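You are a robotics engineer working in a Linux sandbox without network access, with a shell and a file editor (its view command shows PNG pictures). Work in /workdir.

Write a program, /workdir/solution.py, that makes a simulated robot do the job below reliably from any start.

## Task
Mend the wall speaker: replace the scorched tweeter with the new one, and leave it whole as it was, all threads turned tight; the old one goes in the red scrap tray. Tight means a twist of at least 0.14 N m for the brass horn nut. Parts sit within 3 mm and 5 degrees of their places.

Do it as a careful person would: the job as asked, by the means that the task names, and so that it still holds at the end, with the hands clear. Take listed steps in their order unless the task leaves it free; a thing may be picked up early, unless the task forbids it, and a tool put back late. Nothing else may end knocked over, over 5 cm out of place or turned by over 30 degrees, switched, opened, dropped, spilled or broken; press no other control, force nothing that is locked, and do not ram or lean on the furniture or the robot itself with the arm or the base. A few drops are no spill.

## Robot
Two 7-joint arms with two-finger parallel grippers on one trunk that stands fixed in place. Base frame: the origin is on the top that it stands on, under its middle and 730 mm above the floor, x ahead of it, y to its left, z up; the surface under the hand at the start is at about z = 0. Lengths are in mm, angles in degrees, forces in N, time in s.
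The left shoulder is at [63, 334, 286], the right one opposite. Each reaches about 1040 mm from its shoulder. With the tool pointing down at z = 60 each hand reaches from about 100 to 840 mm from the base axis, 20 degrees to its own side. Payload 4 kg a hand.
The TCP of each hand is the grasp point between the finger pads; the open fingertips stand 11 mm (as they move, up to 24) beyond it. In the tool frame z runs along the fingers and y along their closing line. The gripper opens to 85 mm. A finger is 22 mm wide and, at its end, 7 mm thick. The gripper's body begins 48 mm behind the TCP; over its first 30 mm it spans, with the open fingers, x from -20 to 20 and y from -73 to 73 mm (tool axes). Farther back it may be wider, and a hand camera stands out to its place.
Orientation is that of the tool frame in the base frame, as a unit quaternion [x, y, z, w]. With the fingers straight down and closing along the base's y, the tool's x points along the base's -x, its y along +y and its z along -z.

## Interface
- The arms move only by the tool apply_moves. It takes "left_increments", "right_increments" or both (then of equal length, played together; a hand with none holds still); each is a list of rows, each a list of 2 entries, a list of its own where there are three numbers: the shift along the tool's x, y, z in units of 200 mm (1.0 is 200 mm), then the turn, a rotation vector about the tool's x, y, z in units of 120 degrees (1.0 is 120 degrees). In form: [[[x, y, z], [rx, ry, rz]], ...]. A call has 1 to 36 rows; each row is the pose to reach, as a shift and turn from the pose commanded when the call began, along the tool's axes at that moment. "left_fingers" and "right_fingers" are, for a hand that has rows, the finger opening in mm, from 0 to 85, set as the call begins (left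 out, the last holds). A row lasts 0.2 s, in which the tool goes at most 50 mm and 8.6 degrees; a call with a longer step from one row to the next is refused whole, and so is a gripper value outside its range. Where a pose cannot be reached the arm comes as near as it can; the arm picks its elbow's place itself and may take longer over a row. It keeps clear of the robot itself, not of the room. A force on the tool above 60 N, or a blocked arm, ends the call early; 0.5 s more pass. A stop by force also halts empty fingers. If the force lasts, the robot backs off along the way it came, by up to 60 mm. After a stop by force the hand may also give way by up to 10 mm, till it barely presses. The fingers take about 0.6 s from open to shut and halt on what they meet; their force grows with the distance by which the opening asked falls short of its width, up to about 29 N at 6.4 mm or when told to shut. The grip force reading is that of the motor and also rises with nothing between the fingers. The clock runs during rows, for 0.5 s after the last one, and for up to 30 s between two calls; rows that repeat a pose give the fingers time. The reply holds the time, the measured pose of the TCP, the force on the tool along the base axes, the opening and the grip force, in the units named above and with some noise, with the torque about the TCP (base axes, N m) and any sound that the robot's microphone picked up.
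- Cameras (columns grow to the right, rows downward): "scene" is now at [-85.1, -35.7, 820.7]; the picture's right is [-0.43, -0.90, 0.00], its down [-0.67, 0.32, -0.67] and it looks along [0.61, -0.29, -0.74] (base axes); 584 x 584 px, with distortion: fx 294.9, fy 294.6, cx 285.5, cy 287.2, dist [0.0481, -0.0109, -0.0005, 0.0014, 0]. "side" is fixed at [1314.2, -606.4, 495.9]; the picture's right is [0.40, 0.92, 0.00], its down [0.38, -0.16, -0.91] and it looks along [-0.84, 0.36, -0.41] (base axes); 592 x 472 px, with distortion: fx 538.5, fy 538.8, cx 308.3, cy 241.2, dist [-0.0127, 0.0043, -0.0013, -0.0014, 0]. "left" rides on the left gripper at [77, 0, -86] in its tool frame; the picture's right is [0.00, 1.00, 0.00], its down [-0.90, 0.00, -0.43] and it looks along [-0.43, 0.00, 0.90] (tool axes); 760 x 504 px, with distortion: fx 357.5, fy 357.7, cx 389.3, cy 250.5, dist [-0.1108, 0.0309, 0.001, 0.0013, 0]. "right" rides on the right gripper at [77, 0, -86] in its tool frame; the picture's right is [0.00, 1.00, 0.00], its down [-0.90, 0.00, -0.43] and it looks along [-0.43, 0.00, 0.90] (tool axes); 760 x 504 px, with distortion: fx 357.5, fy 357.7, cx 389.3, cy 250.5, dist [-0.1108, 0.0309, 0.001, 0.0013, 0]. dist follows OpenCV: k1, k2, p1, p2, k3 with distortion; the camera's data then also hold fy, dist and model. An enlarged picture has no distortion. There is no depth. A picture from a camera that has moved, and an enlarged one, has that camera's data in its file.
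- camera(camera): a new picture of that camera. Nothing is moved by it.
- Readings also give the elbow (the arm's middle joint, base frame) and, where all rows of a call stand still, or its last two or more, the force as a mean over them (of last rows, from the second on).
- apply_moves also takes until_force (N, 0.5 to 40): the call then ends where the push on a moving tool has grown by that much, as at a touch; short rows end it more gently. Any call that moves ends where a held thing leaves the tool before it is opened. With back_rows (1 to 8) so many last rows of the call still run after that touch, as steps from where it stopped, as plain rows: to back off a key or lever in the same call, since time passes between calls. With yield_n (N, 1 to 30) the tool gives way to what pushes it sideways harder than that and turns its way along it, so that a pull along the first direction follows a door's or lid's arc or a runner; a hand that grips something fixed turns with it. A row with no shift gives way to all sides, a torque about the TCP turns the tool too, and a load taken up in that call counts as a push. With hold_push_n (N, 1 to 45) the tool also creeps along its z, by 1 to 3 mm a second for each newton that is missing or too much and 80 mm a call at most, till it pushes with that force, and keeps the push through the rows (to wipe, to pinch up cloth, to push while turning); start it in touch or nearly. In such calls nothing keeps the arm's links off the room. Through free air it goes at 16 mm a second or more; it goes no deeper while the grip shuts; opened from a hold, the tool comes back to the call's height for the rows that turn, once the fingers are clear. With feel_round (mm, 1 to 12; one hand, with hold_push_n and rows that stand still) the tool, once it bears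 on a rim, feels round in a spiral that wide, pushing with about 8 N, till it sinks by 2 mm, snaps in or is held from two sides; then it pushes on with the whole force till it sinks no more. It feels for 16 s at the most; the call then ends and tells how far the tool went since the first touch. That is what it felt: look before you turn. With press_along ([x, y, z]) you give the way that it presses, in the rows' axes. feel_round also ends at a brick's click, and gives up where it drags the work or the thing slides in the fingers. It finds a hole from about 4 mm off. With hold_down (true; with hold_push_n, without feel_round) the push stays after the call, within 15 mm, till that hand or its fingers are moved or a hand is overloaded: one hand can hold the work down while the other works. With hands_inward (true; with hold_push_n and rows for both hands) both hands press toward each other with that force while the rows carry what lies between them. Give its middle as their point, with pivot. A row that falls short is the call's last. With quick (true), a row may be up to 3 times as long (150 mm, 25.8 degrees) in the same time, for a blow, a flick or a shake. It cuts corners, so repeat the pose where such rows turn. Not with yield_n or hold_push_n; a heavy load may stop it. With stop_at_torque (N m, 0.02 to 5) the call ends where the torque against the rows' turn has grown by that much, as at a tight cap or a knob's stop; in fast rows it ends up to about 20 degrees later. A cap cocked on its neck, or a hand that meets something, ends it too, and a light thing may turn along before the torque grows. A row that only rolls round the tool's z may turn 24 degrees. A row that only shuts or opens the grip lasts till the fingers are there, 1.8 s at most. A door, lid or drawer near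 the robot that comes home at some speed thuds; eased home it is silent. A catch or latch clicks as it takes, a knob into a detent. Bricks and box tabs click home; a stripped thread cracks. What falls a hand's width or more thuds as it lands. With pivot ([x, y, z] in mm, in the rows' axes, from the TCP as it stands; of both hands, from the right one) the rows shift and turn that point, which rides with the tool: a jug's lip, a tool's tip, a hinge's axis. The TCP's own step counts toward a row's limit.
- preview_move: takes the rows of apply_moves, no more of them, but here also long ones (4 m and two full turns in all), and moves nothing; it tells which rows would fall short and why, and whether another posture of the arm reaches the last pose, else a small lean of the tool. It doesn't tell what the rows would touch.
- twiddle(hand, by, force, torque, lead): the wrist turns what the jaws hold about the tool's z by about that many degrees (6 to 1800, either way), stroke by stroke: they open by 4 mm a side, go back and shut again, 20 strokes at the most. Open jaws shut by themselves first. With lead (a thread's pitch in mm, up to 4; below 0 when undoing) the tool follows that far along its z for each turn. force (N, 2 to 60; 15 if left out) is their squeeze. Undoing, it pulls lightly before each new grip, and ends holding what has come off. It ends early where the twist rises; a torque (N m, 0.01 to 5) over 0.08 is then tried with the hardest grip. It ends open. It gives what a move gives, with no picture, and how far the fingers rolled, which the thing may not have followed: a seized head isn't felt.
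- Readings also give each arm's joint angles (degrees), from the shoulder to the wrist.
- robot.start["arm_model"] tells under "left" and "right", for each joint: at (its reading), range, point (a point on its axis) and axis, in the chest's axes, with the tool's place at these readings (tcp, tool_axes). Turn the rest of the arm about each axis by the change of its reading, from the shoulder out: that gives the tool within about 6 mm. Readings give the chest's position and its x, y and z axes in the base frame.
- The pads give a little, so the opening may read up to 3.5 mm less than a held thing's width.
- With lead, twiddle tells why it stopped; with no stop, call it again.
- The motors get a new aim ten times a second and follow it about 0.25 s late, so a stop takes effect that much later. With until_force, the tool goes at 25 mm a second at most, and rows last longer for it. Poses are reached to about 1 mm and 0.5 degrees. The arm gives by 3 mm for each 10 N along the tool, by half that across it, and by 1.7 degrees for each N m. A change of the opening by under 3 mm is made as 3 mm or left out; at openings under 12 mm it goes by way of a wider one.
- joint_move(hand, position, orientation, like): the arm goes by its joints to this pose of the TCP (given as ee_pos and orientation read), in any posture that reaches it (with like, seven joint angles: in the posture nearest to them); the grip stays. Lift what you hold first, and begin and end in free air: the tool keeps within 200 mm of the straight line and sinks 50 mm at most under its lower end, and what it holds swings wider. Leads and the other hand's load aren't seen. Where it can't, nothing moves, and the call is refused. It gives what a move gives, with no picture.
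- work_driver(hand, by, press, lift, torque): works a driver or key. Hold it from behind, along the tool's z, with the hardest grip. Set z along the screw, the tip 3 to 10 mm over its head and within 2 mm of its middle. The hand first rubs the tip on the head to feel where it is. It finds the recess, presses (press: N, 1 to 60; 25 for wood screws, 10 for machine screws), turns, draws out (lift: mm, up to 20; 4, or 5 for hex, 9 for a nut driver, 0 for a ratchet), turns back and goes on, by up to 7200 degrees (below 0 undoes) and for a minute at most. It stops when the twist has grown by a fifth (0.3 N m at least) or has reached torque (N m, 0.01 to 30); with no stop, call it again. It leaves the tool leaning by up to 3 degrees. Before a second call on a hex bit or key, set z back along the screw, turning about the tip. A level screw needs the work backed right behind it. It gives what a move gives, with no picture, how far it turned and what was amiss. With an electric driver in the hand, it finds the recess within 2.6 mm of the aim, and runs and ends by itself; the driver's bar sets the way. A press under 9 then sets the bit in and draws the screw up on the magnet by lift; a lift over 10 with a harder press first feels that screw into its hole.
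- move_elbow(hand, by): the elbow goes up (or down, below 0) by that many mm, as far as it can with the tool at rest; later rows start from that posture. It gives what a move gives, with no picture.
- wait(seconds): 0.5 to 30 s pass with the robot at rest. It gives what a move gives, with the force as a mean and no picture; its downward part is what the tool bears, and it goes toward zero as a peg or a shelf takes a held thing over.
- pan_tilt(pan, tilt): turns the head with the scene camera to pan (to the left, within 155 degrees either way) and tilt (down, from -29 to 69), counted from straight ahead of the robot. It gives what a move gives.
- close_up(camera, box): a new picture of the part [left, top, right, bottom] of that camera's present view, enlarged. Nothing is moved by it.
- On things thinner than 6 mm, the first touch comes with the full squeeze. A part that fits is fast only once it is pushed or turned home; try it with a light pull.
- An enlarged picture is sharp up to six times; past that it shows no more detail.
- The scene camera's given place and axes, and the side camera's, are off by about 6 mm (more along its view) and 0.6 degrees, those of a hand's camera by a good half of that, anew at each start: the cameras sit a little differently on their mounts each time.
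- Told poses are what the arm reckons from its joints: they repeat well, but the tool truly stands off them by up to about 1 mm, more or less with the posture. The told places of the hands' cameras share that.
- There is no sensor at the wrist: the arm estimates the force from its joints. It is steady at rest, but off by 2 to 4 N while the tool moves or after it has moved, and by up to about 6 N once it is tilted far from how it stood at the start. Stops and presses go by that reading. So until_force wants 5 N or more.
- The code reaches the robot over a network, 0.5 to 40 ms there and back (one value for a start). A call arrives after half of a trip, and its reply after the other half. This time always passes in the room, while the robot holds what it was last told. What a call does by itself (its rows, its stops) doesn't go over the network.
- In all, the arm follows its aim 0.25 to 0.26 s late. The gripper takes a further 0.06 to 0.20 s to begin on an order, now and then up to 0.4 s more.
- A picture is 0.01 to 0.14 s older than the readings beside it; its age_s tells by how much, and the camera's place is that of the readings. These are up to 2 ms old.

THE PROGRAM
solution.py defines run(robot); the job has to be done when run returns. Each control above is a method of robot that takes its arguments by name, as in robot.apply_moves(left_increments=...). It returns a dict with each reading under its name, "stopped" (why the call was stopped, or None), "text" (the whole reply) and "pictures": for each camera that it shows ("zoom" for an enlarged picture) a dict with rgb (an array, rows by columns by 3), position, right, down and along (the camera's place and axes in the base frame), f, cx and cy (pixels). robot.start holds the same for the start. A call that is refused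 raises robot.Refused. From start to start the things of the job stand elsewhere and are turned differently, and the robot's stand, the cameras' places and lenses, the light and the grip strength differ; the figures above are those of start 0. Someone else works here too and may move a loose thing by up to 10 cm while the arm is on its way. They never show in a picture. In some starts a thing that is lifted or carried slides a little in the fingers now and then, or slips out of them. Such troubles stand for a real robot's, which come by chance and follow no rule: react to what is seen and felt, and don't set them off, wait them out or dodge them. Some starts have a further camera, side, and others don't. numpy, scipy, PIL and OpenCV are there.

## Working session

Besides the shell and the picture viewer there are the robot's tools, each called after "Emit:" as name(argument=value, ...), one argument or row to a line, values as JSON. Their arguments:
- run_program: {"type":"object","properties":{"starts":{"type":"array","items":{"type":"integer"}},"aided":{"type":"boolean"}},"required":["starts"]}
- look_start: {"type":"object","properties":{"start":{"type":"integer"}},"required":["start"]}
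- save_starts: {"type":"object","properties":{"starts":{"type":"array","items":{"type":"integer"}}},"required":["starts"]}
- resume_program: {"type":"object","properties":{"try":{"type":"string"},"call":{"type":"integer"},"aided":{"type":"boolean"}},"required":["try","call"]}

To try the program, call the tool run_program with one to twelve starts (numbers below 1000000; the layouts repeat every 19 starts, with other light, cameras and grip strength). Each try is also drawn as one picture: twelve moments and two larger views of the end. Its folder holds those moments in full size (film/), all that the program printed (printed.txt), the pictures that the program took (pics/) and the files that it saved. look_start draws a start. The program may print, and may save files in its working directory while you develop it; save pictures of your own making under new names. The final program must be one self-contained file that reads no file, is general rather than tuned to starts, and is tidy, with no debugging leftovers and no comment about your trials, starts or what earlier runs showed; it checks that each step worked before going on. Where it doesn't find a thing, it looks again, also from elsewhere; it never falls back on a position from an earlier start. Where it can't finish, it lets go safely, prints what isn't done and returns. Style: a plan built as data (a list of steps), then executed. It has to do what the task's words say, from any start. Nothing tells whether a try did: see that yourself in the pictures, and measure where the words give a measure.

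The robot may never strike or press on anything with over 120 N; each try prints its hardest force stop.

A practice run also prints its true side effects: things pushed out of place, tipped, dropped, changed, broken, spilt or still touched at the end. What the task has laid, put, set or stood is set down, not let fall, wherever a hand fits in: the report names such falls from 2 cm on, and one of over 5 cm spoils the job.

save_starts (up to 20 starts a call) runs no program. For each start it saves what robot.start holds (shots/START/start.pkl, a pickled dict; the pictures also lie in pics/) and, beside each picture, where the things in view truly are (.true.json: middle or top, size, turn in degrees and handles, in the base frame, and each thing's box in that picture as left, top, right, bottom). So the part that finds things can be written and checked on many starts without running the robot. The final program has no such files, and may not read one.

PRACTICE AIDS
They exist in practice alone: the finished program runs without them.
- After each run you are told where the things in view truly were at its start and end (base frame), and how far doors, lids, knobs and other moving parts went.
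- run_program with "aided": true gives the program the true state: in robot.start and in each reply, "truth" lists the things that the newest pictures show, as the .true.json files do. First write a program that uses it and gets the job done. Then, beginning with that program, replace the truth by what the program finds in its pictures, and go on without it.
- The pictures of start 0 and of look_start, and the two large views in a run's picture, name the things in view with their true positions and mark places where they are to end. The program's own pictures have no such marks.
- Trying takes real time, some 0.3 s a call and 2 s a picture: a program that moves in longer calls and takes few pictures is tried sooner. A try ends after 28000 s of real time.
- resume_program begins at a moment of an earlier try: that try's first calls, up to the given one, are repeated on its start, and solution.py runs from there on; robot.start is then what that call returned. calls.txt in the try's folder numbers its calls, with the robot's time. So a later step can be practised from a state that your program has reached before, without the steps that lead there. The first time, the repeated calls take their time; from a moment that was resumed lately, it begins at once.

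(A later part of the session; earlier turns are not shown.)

```bash
cd /workdir && cat dev/debug.py; cat dev/build.sh; cat dev/tp.py; cat /tmp/t.py; cat dev/ed.py; cat dev/lg.sh; nproc
```

```text
# ======== development wrapper
import time, pickle, traceback
np.set_printoptions(suppress=True,precision=2,linewidth=200)
_log=open('log.txt','w'); _st={'pic':0,'call':0,'job':None,'fits':[]}
def _w(*a): print(*a,file=_log,flush=True)
def _S(T):
    j=_st['job']; B=j.speaker.pose if j and j.speaker.pose is not None else np.eye(4)
    B=B.copy(); B[2,3]=0; P=inv(B)@T
    return '[%.1f %.1f %.1f y%.1f t%.1f %.1f]'%(*P[:3,3],heading(P[:3,0]),*np.degrees(np.arcsin(P[2,:2].clip(-1,1))))
_call=Arm.call
def _callw(self,control,goal=None,**k):
    try: return _call(self,control,goal,**k)
    finally:
        _st['call']+=1; r=self.reply
        if control=='twiddle' and not _st.get('tw'): _st['tw']=1; _w(list(r))
        ex={a:b for a,b in k.items() if 'incr' not in a and a not in('hand','position','orientation','like')}
        extra=' '.join(l for l in r['text'].split('\n') if not l.startswith(('left','right','chest','head','time','stopped','picture')))
        _w(f"  c{_st['call']} t{r['time']:.0f}",control[:5],self.hand[0],_S(self.pose),'o%.1f'%self.read('opening'),'F',self.read('contact_force'),'q3 %d q7 %d'%tuple(self.read('joint angles')[2::4]),ex or '',('STOP '+r['stopped'][:90]) if r['stopped'] else '',extra)
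Arm.call=_callw
_look=Arm.look
def _lookw(self,at=None):
    s=_look(self,at); _st['pic']+=1; _st['call']+=1; s.n=_st['pic']; _w(f"  c{_st['call']} PIC {s.n} zoom {s.zoom:.1f}"); return s
Arm.look=_lookw
_fit=fit
def _name(shape):
    return next((n for n,p in PARTS.items() if p.shape is shape),'speaker' if shape is SPEAKER else 'tray' if shape is TRAY else '?')
def fit(shots,body,others,freedom,*a,**k):
    f=_fit(shots,body,others,freedom,*a,**k); d=inv(body.pose)@f.pose
    _w('      fit',_name(body.shape),'p%d'%getattr(shots[0],'n',0),_S(f.pose),'d',d[:3,3],turn_of(d),'sup %.2f'%f.support,f.seen,'free',''.join('1' if x else '0' for x in freedom))
    _st['fits'].append(dict(pic=getattr(shots[0],'n',0),name=_name(body.shape),guess=body.pose,pose=f.pose,freedom=freedom,axes=k.get('axes',a[1] if len(a)>1 else np.eye(4)),mount=shots[0].mount,balance=_st['job'].arm.balance,opening=_st['job'].arm.read('opening'),others=[(_name(o.shape),o.pose) for o in others if _name(o.shape)!='?'],support=f.support))
    return f
def _wrap(n):
    f=getattr(Job,n)
    def g(self,*a,**k):
        _st['job']=self; _w('>',n,*[x for x in a if isinstance(x,str)])
        t0=time.process_time()
        try: r=f(self,*a,**k)
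        except Exception as e: _w('! ',n,repr(e)); raise
        if n in('check_grip','close_on'): _w('     grip',self.grip[:3,3],'lean %.1f'%self.lean(),'seen',self.grip_as_seen[:3,3])
        if n=='best_grasp': _w('      pinch',[p is r.pinch for p in self.parts[a[0]].shape.pinches].index(True),_S(self.parts[a[0]].pose@r.hold),r.opening,'cpu %.1f'%(time.process_time()-t0))
        if n=='search': b=self.parts[a[0]]; _w('      found',_S(frame(b.middle,b.pose[:3,:3])),'tilt %.0f low %.1f'%(angle_between(b.pose[:3,2],UP),b.points[:,2].min()),'cpu %.1f'%(time.process_time()-t0))
        if n=='free_spot': _w('     ',_S(r),'tool',_S(r@inv(self.grip)),'cpu %.1f'%(time.process_time()-t0))
        if n=='survey': _w('     mount',(self.arm.mount-NOMINAL_MOUNT)[:3,3],'balance',self.arm.balance,'speaker',self.speaker.pose[:3,3],'bias',self.arm.bias)
        return r
    g.__name__=n; setattr(Job,n,g); return f,g
_m=dict(_wrap(n) for n in ('clear_the_way','survey','bring_near','lay_aside','scrap','fit_part','screw_on','withdraw','recover','approach','close_on','check_grip','best_grasp','free_spot','put','insert','let_go','check_seated','search'))
def _save(job,i,tag='state'):
    d=dict(last={n:b.last for n,b in job.parts.items()},pinch=[p is job.pinch for p in job.parts[job.held].shape.pinches].index(True) if job.held else 0,i=i,call=_st['call'],pic=_st['pic'],speaker=job.speaker.pose,tray=job.tray.pose,parts={n:b.pose for n,b in job.parts.items()},mat=None if job.mat is None else {**job.mat.__dict__,'clutter':[(b.shape.solids[0].half,b.pose) for b in job.mat.clutter]},
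      rest={k:v for k,v in job.__dict__.items() if k not in('arm','idle_arm','pinch','speaker','tray','parts','mat')},
      arm={k:v for k,v in job.arm.__dict__.items() if k not in('robot','whole_view','reply')},view=job.arm.whole_view and {k:v for k,v in job.arm.whole_view.__dict__.items() if k!='hand'},reply={k:v for k,v in job.arm.reply.items() if k!='pictures'})
    pickle.dump(d,open(tag+'_%02d_c%d.pkl'%(i,_st['call']),'wb'))
def _restore(self,robot,middle):
    d=pickle.load(open(RESUME,'rb')); self.__dict__.update(d['rest']); _st.update(call=d['call'],pic=d['pic'],job=self)
    self.arm=Arm.__new__(Arm); self.arm.__dict__.update(d['arm']); self.arm.robot=robot; self.arm.reply=d['reply']
    self.pinch=None; self.arm.whole_view=Shot.__new__(Shot); self.arm.whole_view.__dict__.update(d['view'])
    self.speaker,self.tray=Body(SPEAKER,d['speaker']),Body(TRAY,d['tray']); self.parts={n:Body(PARTS[n].shape,p) for n,p in d['parts'].items()}
    for n,p in d.get('last',{}).items(): self.parts[n].last=p
    if self.held: sh=self.parts[self.held].shape; self.pinch=sh.pinches[d.get('pinch',0)]
    self.mat=Mat.__new__(Mat); self.mat.__dict__.update(d['mat']); self.mat.clutter=[Body(Shape([block(VAGUE,h[0],h[1],(-1,0),NO_EDGES)]),p) for h,p in self.mat.clutter]
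    for b in self.mat.clutter:
        h=b.shape.half; away=heading((b.pose-self.speaker.pose)[:3,3])-90; yaw=away+wrapped(heading(b.pose[:3,0])+90*(h[1]>h[0])-away,180)
        b.shape=Shape([block(VAGUE,h[:2].max(),h[:2].min(),(-1,0),NO_EDGES)]); b.pose=pose(b.pose[:3,3],(0,0,yaw))
_rec=Job.recover
def _recw(job,*a):
    if job.mat: _save(job,_st['i'],'rec')
    return _rec(job,*a)
Job.recover=_recw
def _step(i,f):
    def g(job,*a):
        _st['i']=i
        if _st.pop('rec',0): _rec(job,*a)
        if i>1: _save(job,i)
        _w('=== step',i,'call',_st['call']); return f(job,*a)
    g.__name__=f.__name__; return g
PLAN[:]=[(_step(i,_m.get(s[0],s[0])),*s[1:]) for i,s in enumerate(PLAN)]
RESUME=None
STEPS=None
#OPTIONS
if RESUME:
    find_mat=lambda robot:0; _st['rec']='/rec_' in RESUME
    Job.__init__=_restore; PLAN[:]=PLAN[pickle.load(open(RESUME,'rb'))['i']:]
if STEPS: PLAN[:]=PLAN[:STEPS]
_run=run
def run(robot):
    t=time.time()
    try: _run(robot)
    except BaseException: print(traceback.format_exc()[-1500:])
    pickle.dump(_st['fits'],open('fits.pkl','wb')); print('real s',int(time.time()-t))
cd /workdir; cat src/a_model.py src/b_vision.py src/c_arm.py src/d_job.py > solution.py
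if [ "$1" != final ]; then python - "$1" <<'X' >> solution.py
import sys
print(open('/workdir/dev/debug.py').read().replace('#OPTIONS',sys.argv[1]))
X
fi
python -m py_compile solution.py
# offline planner test
import sys,glob,types
src=open('/workdir/solution.py').read().replace("open('log.txt','w')","sys.stdout")
exec(src)
def mk(run,state):
    global RESUME
    RESUME=glob.glob(f'/workdir/runs/{run}/{state}*.pkl')[0]; j=Job.__new__(Job); _restore(j,None,None); return j
def sim(j,name,P):
    j.held=None; j.fitted.discard(name); b=j.parts[name]; B=j.speaker.pose.copy(); B[2,3]=0; b.pose=B@P
    print('###',name,_S(b.pose))
    for k in range(4):
        try:
            g=j.best_grasp(name); T=b.pose@g.hold
            j.arm.reply=dict(j.arm.reply); j.arm.reply['right_ee_pos']=T[:3,3]-j.arm.bias; j.arm.reply['right_orientation']=Rotation.from_matrix(T[:3,:3]).as_quat()
            j.held,j.pinch,j.grip=name,g.pinch,inv(g.hold); s=j.free_spot(name); j.held=None; b.pose=s
        except Trouble as e: j.held=None; return
        if b.upright: break
def lying(shape,x,y,yaw,roll,level=10):
    R=spin(z=yaw)@(spin(y=roll) if shape.period else spin(x=roll)); m=carried(R,shape.middle)
    return shift(x-m[0],y-m[1],level-carried(R,shape.points)[:,2].min())@R
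exec(open('/workdir/dev/tp.py').read())
j=mk('027_start9','rec_13_c326')
for a in ((119,27,80,72),(119,27,-100,72),(146,91,0,180),(70,0,0,72),(-50,103,90,72)): sim(j,'second nut',lying(NUT,*a))
j=mk('027_start4','rec_06_c154')
for a in ((222,-117,3,0),(150,-40,30,90),(150,-40,30,180)): sim(j,'horn plate',lying(PLATE,*a))
j=mk('027_start4','state_04')
for a in ((200,-100,30,90),(200,-100,30,180)): sim(j,'guard',lying(GUARD,*a))
j=mk('027_start4','state_02')
for a in ((-265,-60,30,66),(-265,-60,210,66),(-380,-28,0,0),(-265,-60,30,155)): sim(j,'new tweeter',lying(PARTS['new tweeter'].shape,*a))
M,V,A,J=('/workdir/src/'+f for f in('a_model.py','b_vision.py','c_arm.py','d_job.py'))
def sub(f,a,b):
    s=open(f).read(); assert s.count(a)==1,(f,a,s.count(a)); open(f,'w').write(s.replace(a,b))
#!/bin/sh
# lg.sh run [fits]
f=/workdir/runs/$1/log.txt
if [ -n "$2" ]; then cat $f; else grep -v '      fit' $f; fi | sed -e 's/stopped in row/row/; s/(right hand): the force on the tool changed.*/touch/; s/apply r //; s/right_fingers/fing/; s/until_force/uf/' | cut -c1-170
2
```

```bash
cd /workdir && sh dev/build.sh "" && cp solution.py dev/v028.py
```

```text
(no output)
```

Emit:
run_program(
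  starts=[0,1],
)

```text
start 0: the program ran to its end; ended at 1264 s after 358 calls; force stops 0; side effects: none; picture: runs/028_start0/film.png
truly, at the start (base frame, mm): new tweeter middle [801.0, -387.0, 29.0], turned 81.0 degrees; tweeter spacer ring middle [615.0, -406.0, 88.0], turned 135.0 degrees; horn plate middle [615.0, -406.0, 90.0], turned 135.0 degrees; brass horn nut middle [649.0, -372.0, 110.0], turned 135.0 degrees; brass horn nut middle [581.0, -440.0, 110.0], turned 135.0 degrees; tweeter guard middle [615.0, -406.0, 98.0], turned 135.0 degrees; scorched tweeter middle [615.0, -406.0, 73.0], turned 135.0 degrees; horn scrap top [408.0, -271.0, 14.0], turned 135.0 degrees; speaker leaflet middle [466.0, -595.0, 173.0], turned 135.0 degrees; repair work board middle [581.0, -479.0, 20.0], turned 135.0 degrees; red scrap tray middle [408.0, -271.0, 25.0], turned 135.0 degrees; wall speaker middle [663.0, -454.0, 61.0], turned 135.0 degrees
truly, at the end (base frame, mm): new tweeter middle [615.0, -406.0, 73.0], turned 156.0 degrees; tweeter spacer ring middle [615.0, -405.0, 88.0], turned 135.0 degrees; horn plate middle [614.0, -407.0, 90.0], turned 135.0 degrees; brass horn nut middle [648.0, -372.0, 110.0], turned 17.0 degrees; brass horn nut middle [581.0, -440.0, 110.0], turned 65.0 degrees; tweeter guard middle [615.0, -406.0, 98.0], turned 135.0 degrees; scorched tweeter middle [409.0, -269.0, 33.0], turned 135.0 degrees; horn scrap top [408.0, -271.0, 14.0], turned 135.0 degrees; wall speaker middle [663.0, -454.0, 61.0], turned 135.0 degrees; speaker leaflet middle [466.0, -595.0, 173.0], turned 135.0 degrees; repair work board middle [581.0, -479.0, 20.0], turned 135.0 degrees; red scrap tray middle [408.0,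 -271.0, 25.0], turned 135.0 degrees; clip microphone box middle [444.0, 484.0, 16.0], turned 49.0 degrees
The speaker is mended.
real s 760

start 1: the program ran to its end; ended at 662 s after 164 calls; force stops 0; side effects: none; picture: runs/028_start1/film.png
truly, at the start (base frame, mm): new tweeter middle [898.0, -623.0, 29.0], turned -169.0 degrees; tweeter spacer ring middle [615.0, -406.0, 88.0], turned 135.0 degrees; horn plate middle [615.0, -406.0, 90.0], turned 135.0 degrees; brass horn nut middle [649.0, -372.0, 110.0], turned 135.0 degrees; brass horn nut middle [581.0, -440.0, 110.0], turned 135.0 degrees; tweeter guard middle [615.0, -406.0, 98.0], turned 135.0 degrees; scorched tweeter middle [615.0, -406.0, 73.0], turned 135.0 degrees; horn scrap top [408.0, -271.0, 14.0], turned 135.0 degrees; speaker leaflet middle [466.0, -595.0, 173.0], turned 135.0 degrees; repair work board middle [581.0, -479.0, 20.0], turned 135.0 degrees; red scrap tray middle [408.0, -271.0, 25.0], turned 135.0 degrees; wall speaker middle [663.0, -454.0, 61.0], turned 135.0 degrees
truly, at the end (base frame, mm): new tweeter middle [677.0, -267.0, 29.0], turned 131.0 degrees; tweeter spacer ring middle [614.0, -406.0, 88.0], turned 135.0 degrees; horn plate middle [615.0, -407.0, 90.0], turned 135.0 degrees; brass horn nut middle [713.0, -336.0, 22.0], turned 92.0 degrees; brass horn nut middle [490.0, -357.0, 22.0], turned 35.0 degrees; tweeter guard middle [468.0, -120.0, 47.0], turned 135.0 degrees; scorched tweeter middle [614.0, -406.0, 73.0], turned 135.0 degrees; horn scrap top [408.0, -271.0, 14.0], turned 135.0 degrees; wall speaker middle [662.0, -454.0, 61.0], turned 135.0 degrees; speaker leaflet middle [466.0, -595.0, 173.0], turned 135.0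 degrees; repair work board middle [581.0, -479.0, 20.0], turned 135.0 degrees; red scrap tray middle [408.0, -271.0, 25.0], turned 135.0 degrees; clip microphone box middle [444.0, 484.0, 16.0], turned 49.0 degrees
lay aside horn plate: the part has slipped from the fingers
, step, robot):
           ~~~~~~~~~^^^^^^^^^^^^^^^^^^
  File "solution.py", line 1552, in carry_out
    action(job, *names)
    ~~~~~~^^^^^^^^^^^^^
  File "solution.py", line 1646, in g
    _w('=== step',i,'call',_st['call']); return f(job,*a)
                                                ~^^^^^^^^
  File "solution.py", line 1610, in g
    try: r=f(self,*a,**k)
           ~^^^^^^^^^^^^^
  File "solution.py", line 1423, in lay_aside
    self.take(name)
    ~~~~~~~~~^^^^^^
  File "solution.py", line 1206, in take
    grasp = next(filter(None, (self.approach(name) for _ in range(4))), None)
  File "solution.py", line 1206, in <genexpr>
    grasp = next(filter(None, (self.approach(name) for _ in range(4))), None)
                               ~~~~~~~~~~~~~^^^^^^
  File "solution.py", line 1610, in g
    try: r=f(self,*a,**k)
           ~^^^^^^^^^^^^^
  File "solution.py", line 1170, in approach
    self.search(name)
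    ~~~~~~~~~~~^^^^^^
  File "solution.py", line 1610, in g
    try: r=f(self,*a,**k)
           ~^^^^^^^^^^^^^
  File "solution.py", line 1059, in search
    fits = next(sightings(close, shape, others, glimpse.middle, shape.radius + 20), [])
  File "solution.py", line 625, in sightings
    charts = [oddness(shot, shape, others) for shot in shots]
              ~~~~~~~^^^^^^^^^^^^^^^^^^^^^
  File "solution.py", line 574, in oddness
    own = np.max([likeness[colour] for colour in shape.colours], axis=0)
                  ~~~~~~~~^^^^^^^^
KeyError: (nan, nan, nan)

real s 379
```

```bash
cd /workdir && sh dev/lg.sh 028_start1 | tail -60; ls runs/028_start1
```

```text
> free_spot second nut
      [123.9 54.1 10.0 y-0.0 t0.0 0.0] tool [123.8 52.9 46.1 y-90.1 t0.1 0.1] cpu 2.1
> put
  c128 t620 [0.5 48.4 169.8 y-89.6 t-0.1 -0.0] o21.2 F [-1.6, -0.7, 0.0] q3 -11 q7 51   
  c129 t622 [123.6 52.8 170.1 y-89.6 t0.0 0.0] o21.2 F [0.0, -1.4, 0.0] q3 -13 q7 42   
  c130 t624 [123.9 52.5 68.0 y-90.1 t-0.0 0.1] o21.2 F [-0.3, 0.1, 0.5] q3 -10 q7 38   
> check_grip
  c131 PIC 29 zoom 2.3
     grip [-1.3  -0.16 36.13] lean 0.1 seen [-0.62 -0.18 34.87]
  c132 t625 [123.6 52.5 60.9 y-90.1 t-0.0 0.1] o21.2 F [-0.3, -0.2, -0.2] q3 -10 q7 38   
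  c133 t627 [123.2 52.2 44.6 y-90.1 t-0.0 0.1] o21.2 F [-0.3, -0.7, 0.6] q3 -10 q7 38 {'uf': 5} STOP row 9 touch
  c134 t628 [123.3 52.3 44.6 y-90.1 t-0.0 0.1] o21.2 F [-0.4, -1.2, 0.5] q3 -10 q7 38 {'uf': 5} STOP row 3 touch
> let_go
  c135 t629 [123.3 52.3 44.5 y-90.1 t-0.0 0.1] o35.1 F [0.0, -1.2, -0.1] q3 -10 q7 38 {'fing': 35.0}  
  c136 t631 [123.8 53.3 74.9 y-90.2 t-0.0 0.1] o35.1 F [-0.9, 0.0, 0.8] q3 -11 q7 39   
  c137 t632 [124.0 52.5 120.0 y-90.1 t-0.0 0.1] o35.1 F [-0.5, 0.3, -0.7] q3 -12 q7 40   
  c138 PIC 30 zoom 1.0
=== step 6 call 138
> lay_aside horn plate
> approach horn plate
> best_grasp horn plate
      pinch 0 [0.0 0.0 108.0 y-90.0 t0.0 0.0] 69 cpu 0.0
  c139 t633 [124.0 52.7 119.9 y-90.1 t-0.0 0.1] o35.1 F [-0.5, 0.4, -0.7] q3 -12 q7 40   
  c140 t635 [0.5 1.1 207.8 y-89.6 t0.1 0.2] o69.3 F [0.5, 0.2, -0.1] q3 -12 q7 47 {'fing': 69.0}  
  c141 PIC 31 zoom 1.0
  c142 t636 [0.6 0.5 139.7 y-89.6 t0.1 0.2] o69.3 F [0.3, -1.3, -0.1] q3 -11 q7 47   
  c143 PIC 32 zoom 1.0
  c144 t638 [0.7 0.3 137.9 y-89.6 t0.1 0.2] o68.7 F [-0.1, -0.5, 0.4] q3 -11 q7 47   
  c145 t639 [0.6 0.2 138.0 y-89.6 t0.1 0.2] o69.3 F [0.0, -0.5, 0.5] q3 -11 q7 47   
  c146 t642 [-0.3 0.5 108.1 y-89.6 t0.1 0.2] o69.3 F [-0.1, -1.4, 0.2] q3 -11 q7 46 {'uf': 6}  
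  c147 PIC 33 zoom 1.0
> close_on horn plate
  c148 t644 [-0.2 0.2 108.2 y-89.6 t0.1 0.0] o53.9 F [-0.3, -1.2, 0.3] q3 -11 q7 46 {'fing': 0.0}  
  c149 PIC 34 zoom 1.0
     grip [ 0.11 -0.15 38.04] lean 0.2 seen [ 0.12 -0.18 38.57]
  c150 t647 [-0.3 -0.0 137.8 y-89.6 t0.2 0.1] o6.4 F [0.7, 0.4, -0.1] q3 -11 q7 47 {'uf': 25} STOP row 13 (right hand): the held thing left the tool; the commanded pose i
!  lay_aside Trouble('the part has slipped from the fingers')
> recover horn plate
  c151 t649 wait r [-0.3 -0.0 137.7 y-89.6 t0.2 0.1] o0.0 F [0.7, 0.5, -0.1] q3 -11 q7 47 {'seconds': 1}  
> let_go
  c152 t650 [-0.2 -0.1 137.6 y-89.6 t0.2 0.1] o13.9 F [0.6, 0.5, -0.1] q3 -11 q7 47 {'fing': 14.0}  
  c153 t651 [-0.0 0.5 168.6 y-89.6 t0.2 0.1] o13.9 F [0.6, -0.9, -1.2] q3 -12 q7 47   
  c154 t652 [0.1 0.0 213.2 y-89.6 t0.2 0.1] o13.9 F [-0.6, 0.3, -0.1] q3 -12 q7 48   
  c155 t654 [0.5 -0.2 290.4 y-90.1 t-0.1 -0.0] o85.3 F [-0.1, -1.4, 0.1] q3 -12 q7 48 {'fing': 85.0}  
  c156 PIC 35 zoom 1.0
=== step 6 call 156
> lay_aside horn plate
> approach horn plate
> search horn plate
  c157 t656 [-70.6 0.5 250.0 y-90.1 t-0.2 -0.1] o85.3 F [-0.1, 0.2, 0.5] q3 -11 q7 53 {'fing': 85.0}  
  c158 PIC 36 zoom 1.0
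  c159 t657 [69.9 0.9 250.5 y-90.1 t-0.1 -0.0] o85.3 F [0.5, -1.9, -0.7] q3 -13 q7 42 {'fing': 85.0}  
  c160 PIC 37 zoom 1.0
  c161 t660 [-70.3 0.9 263.5 y-90.1 t-0.2 -0.1] o85.3 F [-0.4, 0.3, -0.1] q3 -10 q7 53 {'fing': 85.0}  
  c162 PIC 38 zoom 1.5
  c163 t662 [69.3 1.0 264.2 y-90.1 t-0.1 -0.0] o85.3 F [0.4, -0.6, -0.2] q3 -12 q7 43 {'fing': 85.0}  
  c164 PIC 39 zoom 1.5
!  search KeyError((nan, nan, nan))
!  approach KeyError((nan, nan, nan))
!  lay_aside KeyError((nan, nan, nan))
calls.txt
film
film.png
fits.pkl
log.txt
pics
printed.txt
rec_06_c150.pkl
solution.py
state_02_c20.pkl
state_03_c41.pkl
state_04_c64.pkl
state_05_c104.pkl
state_06_c138.pkl
state_06_c156.pkl
```

```bash
cd /workdir && sh dev/lg.sh 028_start0 | grep -v PIC | cut -c1-130 | sed -n 1,140p
```

```text
=== step 0 call 0
> clear_the_way
  c1 t3 [406.0 -477.2 424.8 y-179.8 t-0.8 0.1] o85.2 F [-0.6, 1.0, -1.6] q3 37 q7 -150 {'yield_n': 3}  
  c2 t4 [406.0 -477.4 424.8 y-179.8 t-1.5 0.5] o85.2 F [0.2, 0.9, -1.4] q3 37 q7 -150   
  c3 t15 apply l [429.7 230.6 366.1 y180.0 t0.0 0.0] o85.2 F [-0.6, -1.8, 0.8] q3 -6 q7 164 {'uf': 15}  
=== step 1 call 3
> survey
  c4 t24 joint r [645.2 -403.4 388.7 y-7.3 t4.8 0.1] o85.2 F [-0.7, 0.6, 0.1] q3 1 q7 0   
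  c5 t25 [645.1 -403.5 388.6 y-7.3 t4.8 0.1] o85.2 F [-0.6, 0.5, 0.0] q3 1 q7 0 {'fing': 85.0}  
  c7 t30 [-19.9 0.6 290.0 y-89.9 t0.1 0.1] o85.2 F [0.1, -0.2, -1.4] q3 -9 q7 51   
  c9 t33 [19.9 0.6 209.8 y-25.1 t-0.2 -0.0] o85.2 F [0.4, -0.3, -0.2] q3 -24 q7 105   
  c11 t41 joint r [-49.8 0.0 210.0 y179.9 t-0.0 -0.1] o85.2 F [0.7, -0.2, -0.3] q3 0 q7 -33   
  c12 t42 [-49.8 0.0 209.9 y179.9 t-0.0 -0.1] o85.2 F [0.6, -0.2, -0.3] q3 0 q7 -33   
  c14 t47 joint r [0.3 0.0 209.9 y89.9 t-0.0 -0.3] o85.2 F [0.3, 0.8, -1.1] q3 0 q7 -126   
  c15 t48 [0.2 0.1 209.8 y90.0 t-0.0 -0.3] o85.2 F [0.1, 0.8, -1.1] q3 0 q7 -126   
  c17 t58 joint r [-20.1 -0.3 209.9 y-90.4 t-0.1 0.2] o85.2 F [-0.2, -1.1, -0.7] q3 0 q7 53   
  c18 t59 [-20.1 -0.3 209.8 y-90.4 t-0.1 0.2] o85.2 F [-0.3, -1.1, -0.7] q3 0 q7 53   
     mount [-0.32 -4.96 -0.77] balance [0.99 0.99 1.02] speaker [ 614.15 -405.42   10.  ] bias [-0.59 -0.25 -0.01]
=== step 2 call 19
> bring_near new tweeter
> best_grasp new tweeter
      pinch 0 [-117.4 -142.5 46.4 y-105.0 t10.0 0.0] 76 cpu 0.0
> lay_aside new tweeter
> approach new tweeter
> best_grasp new tweeter
      pinch 0 [-117.4 -142.5 46.4 y-105.0 t10.0 0.0] 76 cpu 0.0
  c20 t65 [-112.6 -125.9 144.8 y-104.9 t9.9 0.1] o76.1 F [-0.2, -0.5, -1.3] q3 0 q7 39 {'fing': 76.0}  
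  c22 t67 [-116.2 -136.5 77.6 y-104.9 t9.7 0.0] o76.1 F [-0.5, 0.4, -1.5] q3 0 q7 39   
  c24 t68 [-116.4 -136.7 75.8 y-104.9 t9.7 0.0] o76.1 F [0.0, 0.6, -0.5] q3 0 q7 39   
  c25 t71 [-118.1 -142.2 46.2 y-104.9 t9.7 0.0] o76.1 F [0.8, 0.8, -1.2] q3 0 q7 39 {'uf': 6}  
> close_on new tweeter
  c27 t72 [-117.9 -141.9 46.3 y-104.9 t9.7 0.0] o51.6 F [0.7, 0.8, -1.1] q3 0 q7 39 {'fing': 0.0}  
     grip [-3.83 -0.12 36.36] lean 9.8 seen [-3.57 -0.13 36.05]
  c29 t74 [-117.7 -141.4 58.3 y-104.9 t9.7 0.0] o51.6 F [0.2, 0.4, -3.0] q3 0 q7 39 {'uf': 25}  
> free_spot new tweeter
      [73.5 -143.9 10.0 y60.0 t0.0 0.0] tool [71.4 -142.8 46.5 y-29.9 t9.8 -0.0] cpu 2.3
> put
  c30 t78 [-117.7 -141.9 80.0 y-104.9 t9.7 0.0] o51.6 F [-0.5, 0.8, -1.8] q3 0 q7 38   
  c31 t80 [71.7 -143.1 79.6 y-29.9 t9.8 -0.1] o51.6 F [-0.4, -1.1, -1.8] q3 -18 q7 97   
  c32 t82 [71.9 -142.4 68.6 y-30.0 t9.7 -0.1] o51.6 F [-0.9, -0.9, -1.1] q3 -18 q7 97   
> check_grip
     grip [-3.83 -0.12 36.36] lean 9.8 seen [-3.57 -0.13 36.05]
  c34 t82 [71.6 -142.8 60.9 y-30.0 t9.7 -0.1] o51.6 F [-0.4, -1.0, -1.6] q3 -18 q7 97   
  c35 t85 [71.2 -142.6 46.5 y-30.0 t9.8 0.0] o51.6 F [-1.6, -0.1, -0.2] q3 -18 q7 97 {'uf': 5} STOP row 9 touch
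  c36 t86 [71.1 -142.5 46.5 y-30.0 t9.8 0.0] o51.6 F [-1.6, 0.0, -0.2] q3 -18 q7 97 {'uf': 5} STOP row 3 touch
> let_go
  c37 t87 [71.1 -142.5 46.5 y-30.0 t9.8 0.0] o66.0 F [-1.1, 0.1, -0.5] q3 -18 q7 97 {'fing': 66.0}  
  c38 t88 [66.6 -139.8 75.9 y-30.0 t9.8 0.0] o66.0 F [0.0, 0.0, -1.8] q3 -18 q7 98   
  c39 t90 [59.8 -136.4 120.7 y-29.9 t9.8 0.0] o66.0 F [-1.0, 0.7, 0.6] q3 -19 q7 98   
=== step 3 call 40
> lay_aside guard
> approach guard
> best_grasp guard
      pinch 0 [0.0 0.0 136.0 y-90.0 t0.0 0.0] 69 cpu 0.0
  c41 t92 [-0.3 -0.4 236.0 y-89.6 t0.0 0.3] o68.9 F [-1.0, 0.8, -0.3] q3 -2 q7 52 {'fing': 69.0}  
  c43 t94 [-0.3 -0.4 167.7 y-89.6 t0.0 0.3] o68.9 F [-0.5, 0.2, 0.1] q3 -2 q7 52   
  c45 t95 [-0.3 -0.5 166.7 y-89.6 t0.0 0.3] o68.9 F [-0.6, 0.4, -0.3] q3 -2 q7 52   
  c46 t98 [-0.2 -0.3 135.6 y-89.6 t0.0 0.3] o68.9 F [0.4, 0.2, -0.4] q3 -2 q7 51 {'uf': 6}  
> close_on guard
  c48 t100 [-0.1 -0.6 136.4 y-89.6 t0.0 0.3] o54.0 F [0.4, 0.0, -0.1] q3 -2 q7 51 {'fing': 0.0}  
     grip [-0.54 -0.42 75.2 ] lean 0.1 seen [-0.2  -0.39 74.7 ]
  c50 t102 [0.3 -0.1 153.4 y-89.6 t0.0 0.3] o54.0 F [-1.2, 0.3, -2.2] q3 -2 q7 51 {'uf': 25}  heard: pop
> free_spot guard
      [306.4 -100.5 10.0 y0.0 t0.0 0.0] tool [306.1 -100.9 85.2 y-89.8 t0.1 0.1] cpu 0.3
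> put
  c51 t104 [0.1 -0.1 220.3 y-89.6 t0.0 0.3] o54.0 F [0.1, 1.2, -0.5] q3 -2 q7 52   
  c52 t108 [306.7 -100.1 219.6 y-89.6 t0.0 0.3] o54.0 F [0.6, 0.1, -0.6] q3 -7 q7 14   
  c53 t111 [306.1 -99.7 107.0 y-89.6 t0.0 0.3] o54.0 F [0.3, -0.1, -0.3] q3 -5 q7 14   
> check_grip
     grip [-0.54 -0.42 75.2 ] lean 0.1 seen [-0.2  -0.39 74.7 ]
  c55 t111 [306.1 -100.3 100.3 y-89.6 t0.0 0.3] o54.0 F [0.1, -0.1, -0.1] q3 -5 q7 14   
  c56 t114 [305.8 -100.6 85.0 y-89.6 t0.0 0.3] o54.0 F [-1.1, -0.4, 0.6] q3 -5 q7 14 {'uf': 5} STOP row 9 touch
  c57 t115 [305.8 -100.6 85.0 y-89.6 t0.2 0.2] o54.0 F [-0.4, 0.5, 0.0] q3 -5 q7 14 {'uf': 5} STOP row 2 touch
> let_go
  c58 t116 [305.9 -100.6 85.1 y-89.6 t0.0 0.3] o68.9 F [-0.6, 0.5, 0.3] q3 -5 q7 14 {'fing': 68.0}  
  c59 t117 [306.5 -99.6 114.9 y-89.6 t0.2 0.2] o68.9 F [0.5, 0.5, -0.7] q3 -5 q7 14   
  c60 t118 [306.2 -100.0 159.7 y-89.6 t0.0 0.3] o68.9 F [0.0, 1.1, -0.5] q3 -6 q7 14   
=== step 4 call 61
> lay_aside first nut
> approach first nut
> best_grasp first nut
      pinch 0 [0.0 -48.0 134.0 y-90.0 t0.0 0.0] 36 cpu 0.0
  c62 t122 [-0.2 -48.1 233.6 y-89.7 t0.0 -0.1] o35.5 F [-0.4, 1.1, -0.8] q3 -4 q7 48 {'fing': 36.0}  
  c64 t123 [0.1 -48.0 165.3 y-89.8 t0.0 -0.1] o35.5 F [-0.9, 0.2, -1.3] q3 -4 q7 47   
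  c66 t124 [0.5 -48.1 163.2 y-89.8 t0.0 -0.1] o35.5 F [-0.4, 0.2, -1.1] q3 -4 q7 47   
  c67 t127 [0.4 -47.7 133.4 y-89.8 t0.0 -0.1] o35.5 F [0.8, -0.3, -0.2] q3 -4 q7 47 {'uf': 6}  
['stopped', 'text', 'time', 'left_ee_pos', 'left_orientation', 'left_contact_force', 'left_mean force', 'left_torque', 'left_openi
  c69 t198 twidd r [-0.7 -47.7 135.9 y-70.4 t-0.3 -0.4] o32.4 F [0.2, 0.5, 0.0] q3 -12 q7 62 {'by': -740, 'lead': -1.0, 'force': 2
  c70 t269 twidd r [-0.5 -48.7 138.8 y-50.3 t-0.5 -1.0] o32.4 F [0.0, 0.4, -0.7] q3 -17 q7 79 {'by': -740, 'lead': -1.0, 'force': 
  c71 t272 [-0.5 -49.1 138.9 y-90.1 t0.0 0.3] o32.4 F [0.0, 0.2, 0.4] q3 -8 q7 44   
  c72 t273 [-0.3 -49.2 139.0 y-90.1 t0.0 0.3] o21.1 F [-0.8, 0.7, 1.1] q3 -8 q7 44 {'fing': 0.0}  
  c73 t275 [0.5 -48.9 139.1 y-39.8 t0.1 0.1] o21.1 F [-2.0, 0.9, -1.1] q3 -20 q7 88   
  c74 t276 [0.5 -48.7 139.2 y-39.9 t0.1 -0.1] o21.1 F [-0.4, 0.3, -1.7] q3 -20 q7 88 {'uf': 8} STOP row 3 touch
  c75 t277 [0.5 -48.7 139.2 y-39.9 t0.1 -0.1] o21.1 F [-0.2, 0.5, -1.7] q3 -20 q7 88 {'uf': 8} STOP row 3 touch
  c76 t278 [-0.5 -49.2 139.1 y-39.9 t0.1 0.1] o31.2 F [0.3, -0.1, -1.5] q3 -20 q7 88 {'fing': 31.5}  
  c77 t281 [-1.3 -48.2 138.7 y-90.1 t0.2 0.2] o31.2 F [-0.3, 0.0, -1.6] q3 -8 q7 45   
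  c78 t336 twidd r [-0.7 -48.2 146.8 y39.6 t-0.2 0.2] o21.6 F [0.5, 0.9, -0.9] q3 -39 q7 159 {'by': -740, 'lead': -1.0, 'force': 2
> close_on first nut
  c79 t337 [-0.7 -48.1 146.6 y39.6 t-0.2 0.2] o21.6 F [0.5, 0.8, -0.9] q3 -39 q7 159 {'fing': 0.0}  
     grip [ 1.57 -0.31 35.77] lean 0.3 seen [ 0.7  -0.28 36.77]
  c81 t340 [-0.8 -48.5 167.6 y39.6 t-0.2 0.2] o21.6 F [-0.2, -0.5, -1.4] q3 -39 q7 160 {'uf': 25}  
  c82 t344 [-0.8 -48.9 167.6 y-89.8 t-0.0 0.1] o21.6 F [0.0, 0.9, -1.3] q3 -9 q7 44   
> free_spot first nut
      [-0.7 -118.8 10.0 y0.0 t0.0 0.0] tool [-0.9 -117.3 45.8 y-89.9 t-0.1 0.3] cpu 0.7
> put
  c83 t346 [-0.8 -117.6 160.1 y-89.8 t-0.1 -0.0] o21.6 F [-0.6, -0.1, -1.0] q3 -9 q7 41   
  c84 t348 [-1.3 -117.0 68.0 y-89.8 t-0.0 0.1] o21.6 F [-1.1, 1.0, -0.6] q3 -8 q7 40   
> check_grip
     grip [ 1.57 -0.31 35.77] lean 0.3 seen [ 0.7  -0.28 36.77]
  c86 t349 [-1.3 -117.1 60.7 y-89.8 t-0.1 -0.0] o21.6 F [0.0, 0.7, 0.1] q3 -8 q7 40   
  c87 t351 [-0.9 -117.2 47.4 y-89.8 t-0.0 0.1] o21.6 F [-0.2, 0.6, 0.1] q3 -8 q7 40 {'uf': 5} STOP row 8 touch
  c88 t352 [-0.8 -117.1 47.4 y-89.8 t-0.1 -0.0] o21.6 F [-0.2, 0.6, -0.2] q3 -8 q7 40 {'uf': 5} STOP row 3 touch
> let_go
  c89 t354 [-0.8 -117.2 47.3 y-89.8 t-0.1 -0.0] o36.5 F [0.2, 0.6, -0.4] q3 -8 q7 40 {'fing': 36.0}  
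  c90 t355 [-1.1 -117.3 77.3 y-89.8 t-0.0 0.1] o36.5 F [0.4, 0.8, -0.7] q3 -8 q7 40   
  c91 t356 [-0.7 -117.3 122.2 y-89.8 t-0.1 -0.0] o36.5 F [0.3, 0.5, -1.2] q3 -8 q7 40   
=== step 5 call 92
> lay_aside second nut
> approach second nut
> best_grasp second nut
      pinch 0 [0.0 48.0 134.0 y-90.0 t0.0 0.0] 36 cpu 0.0
  c93 t359 [1.7 47.8 234.2 y-90.2 t-0.2 0.4] o36.5 F [0.2, 0.8, -0.3] q3 -10 q7 52 {'fing': 36.0}  
  c95 t360 [0.8 47.7 166.5 y-90.1 t-0.2 0.4] o36.5 F [0.4, 0.8, -0.3] q3 -9 q7 51   
  c97 t361 [1.2 47.4 164.3 y-90.2 t-0.2 0.4] o36.5 F [0.3, 0.8, -0.5] q3 -9 q7 51   
  c98 t362 [-0.2 48.1 163.9 y-90.2 t-0.2 0.4] o36.5 F [-0.1, 0.8, -0.6] q3 -9 q7 51   
  c99 t365 [-0.2 48.3 134.1 y-90.2 t-0.2 0.4] o36.5 F [0.4, -0.2, 0.1] q3 -9 q7 51 {'uf': 6}  
  c101 t436 twidd r [0.2 47.9 137.1 y-69.8 t-0.6 0.6] o32.4 F [0.3, 1.1, -1.1] q3 -15 q7 67 {'by': -740, 'lead': -1.0, 'force': 20
  c102 t438 [0.6 47.6 137.0 y-89.7 t0.0 0.0] o32.4 F [-0.3, 0.4, 0.2] q3 -10 q7 51   
  c103 t439 [0.1 47.4 137.1 y-89.8 t0.1 0.3] o19.9 F [1.3, -0.5, 0.1] q3 -10 q7 51 {'fing': 0.0}  
  c104 t441 [0.4 47.7 137.2 y-39.7 t-0.0 0.2] o19.9 F [0.2, 1.3, 0.6] q3 -23 q7 93   
  c105 t443 [0.4 47.7 137.2 y-39.8 t-0.0 0.2] o19.9 F [0.3, 1.3, 0.3] q3 -23 q7 93 {'uf': 8} STOP row 3 touch
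  c106 t444 [0.4 47.7 137.2 y-39.8 t-0.0 0.3] o19.9 F [-0.1, 1.4, 0.2] q3 -23 q7 93 {'uf': 8} STOP row 3 touch
  c107 t445 [0.4 47.7 137.3 y-39.8 t-0.0 0.3] o31.2 F [0.2, 1.3, 0.2] q3 -23 q7 93 {'fing': 31.5}  
  c108 t447 [-0.1 48.5 137.7 y-90.1 t-0.1 -0.1] o31.2 F [0.5, 0.1, -0.4] q3 -10 q7 51   
  c109 t518 twidd r [-0.5 48.5 140.6 y-70.5 t-0.4 -0.8] o31.2 F [0.4, 0.9, 1.0] q3 -15 q7 67 {'by': -740, 'lead': -1.0, 'force': 2
  c110 t520 [-0.1 48.4 140.4 y-90.0 t-0.1 0.1] o31.2 F [0.2, 0.9, -0.7] q3 -10 q7 51   
  c111 t521 [-0.1 48.5 140.3 y-90.0 t-0.2 -0.1] o21.6 F [0.2, 1.0, -0.7] q3 -10 q7 51 {'fing': 0.0}  
  c112 t524 [-0.3 48.5 140.5 y-40.0 t0.0 0.0] o21.6 F [1.4, -0.6, -2.1] q3 -23 q7 93   
  c113 t525 [-0.3 48.5 140.5 y-40.0 t0.0 0.0] o21.6 F [0.3, -0.5, -0.2] q3 -23 q7 93 {'uf': 8} STOP row 3 touch
  c114 t526 [-0.3 48.5 140.5 y-40.0 t0.0 0.0] o21.6 F [0.2, -0.6, -0.1] q3 -23 q7 93 {'uf': 8} STOP row 3 touch
```

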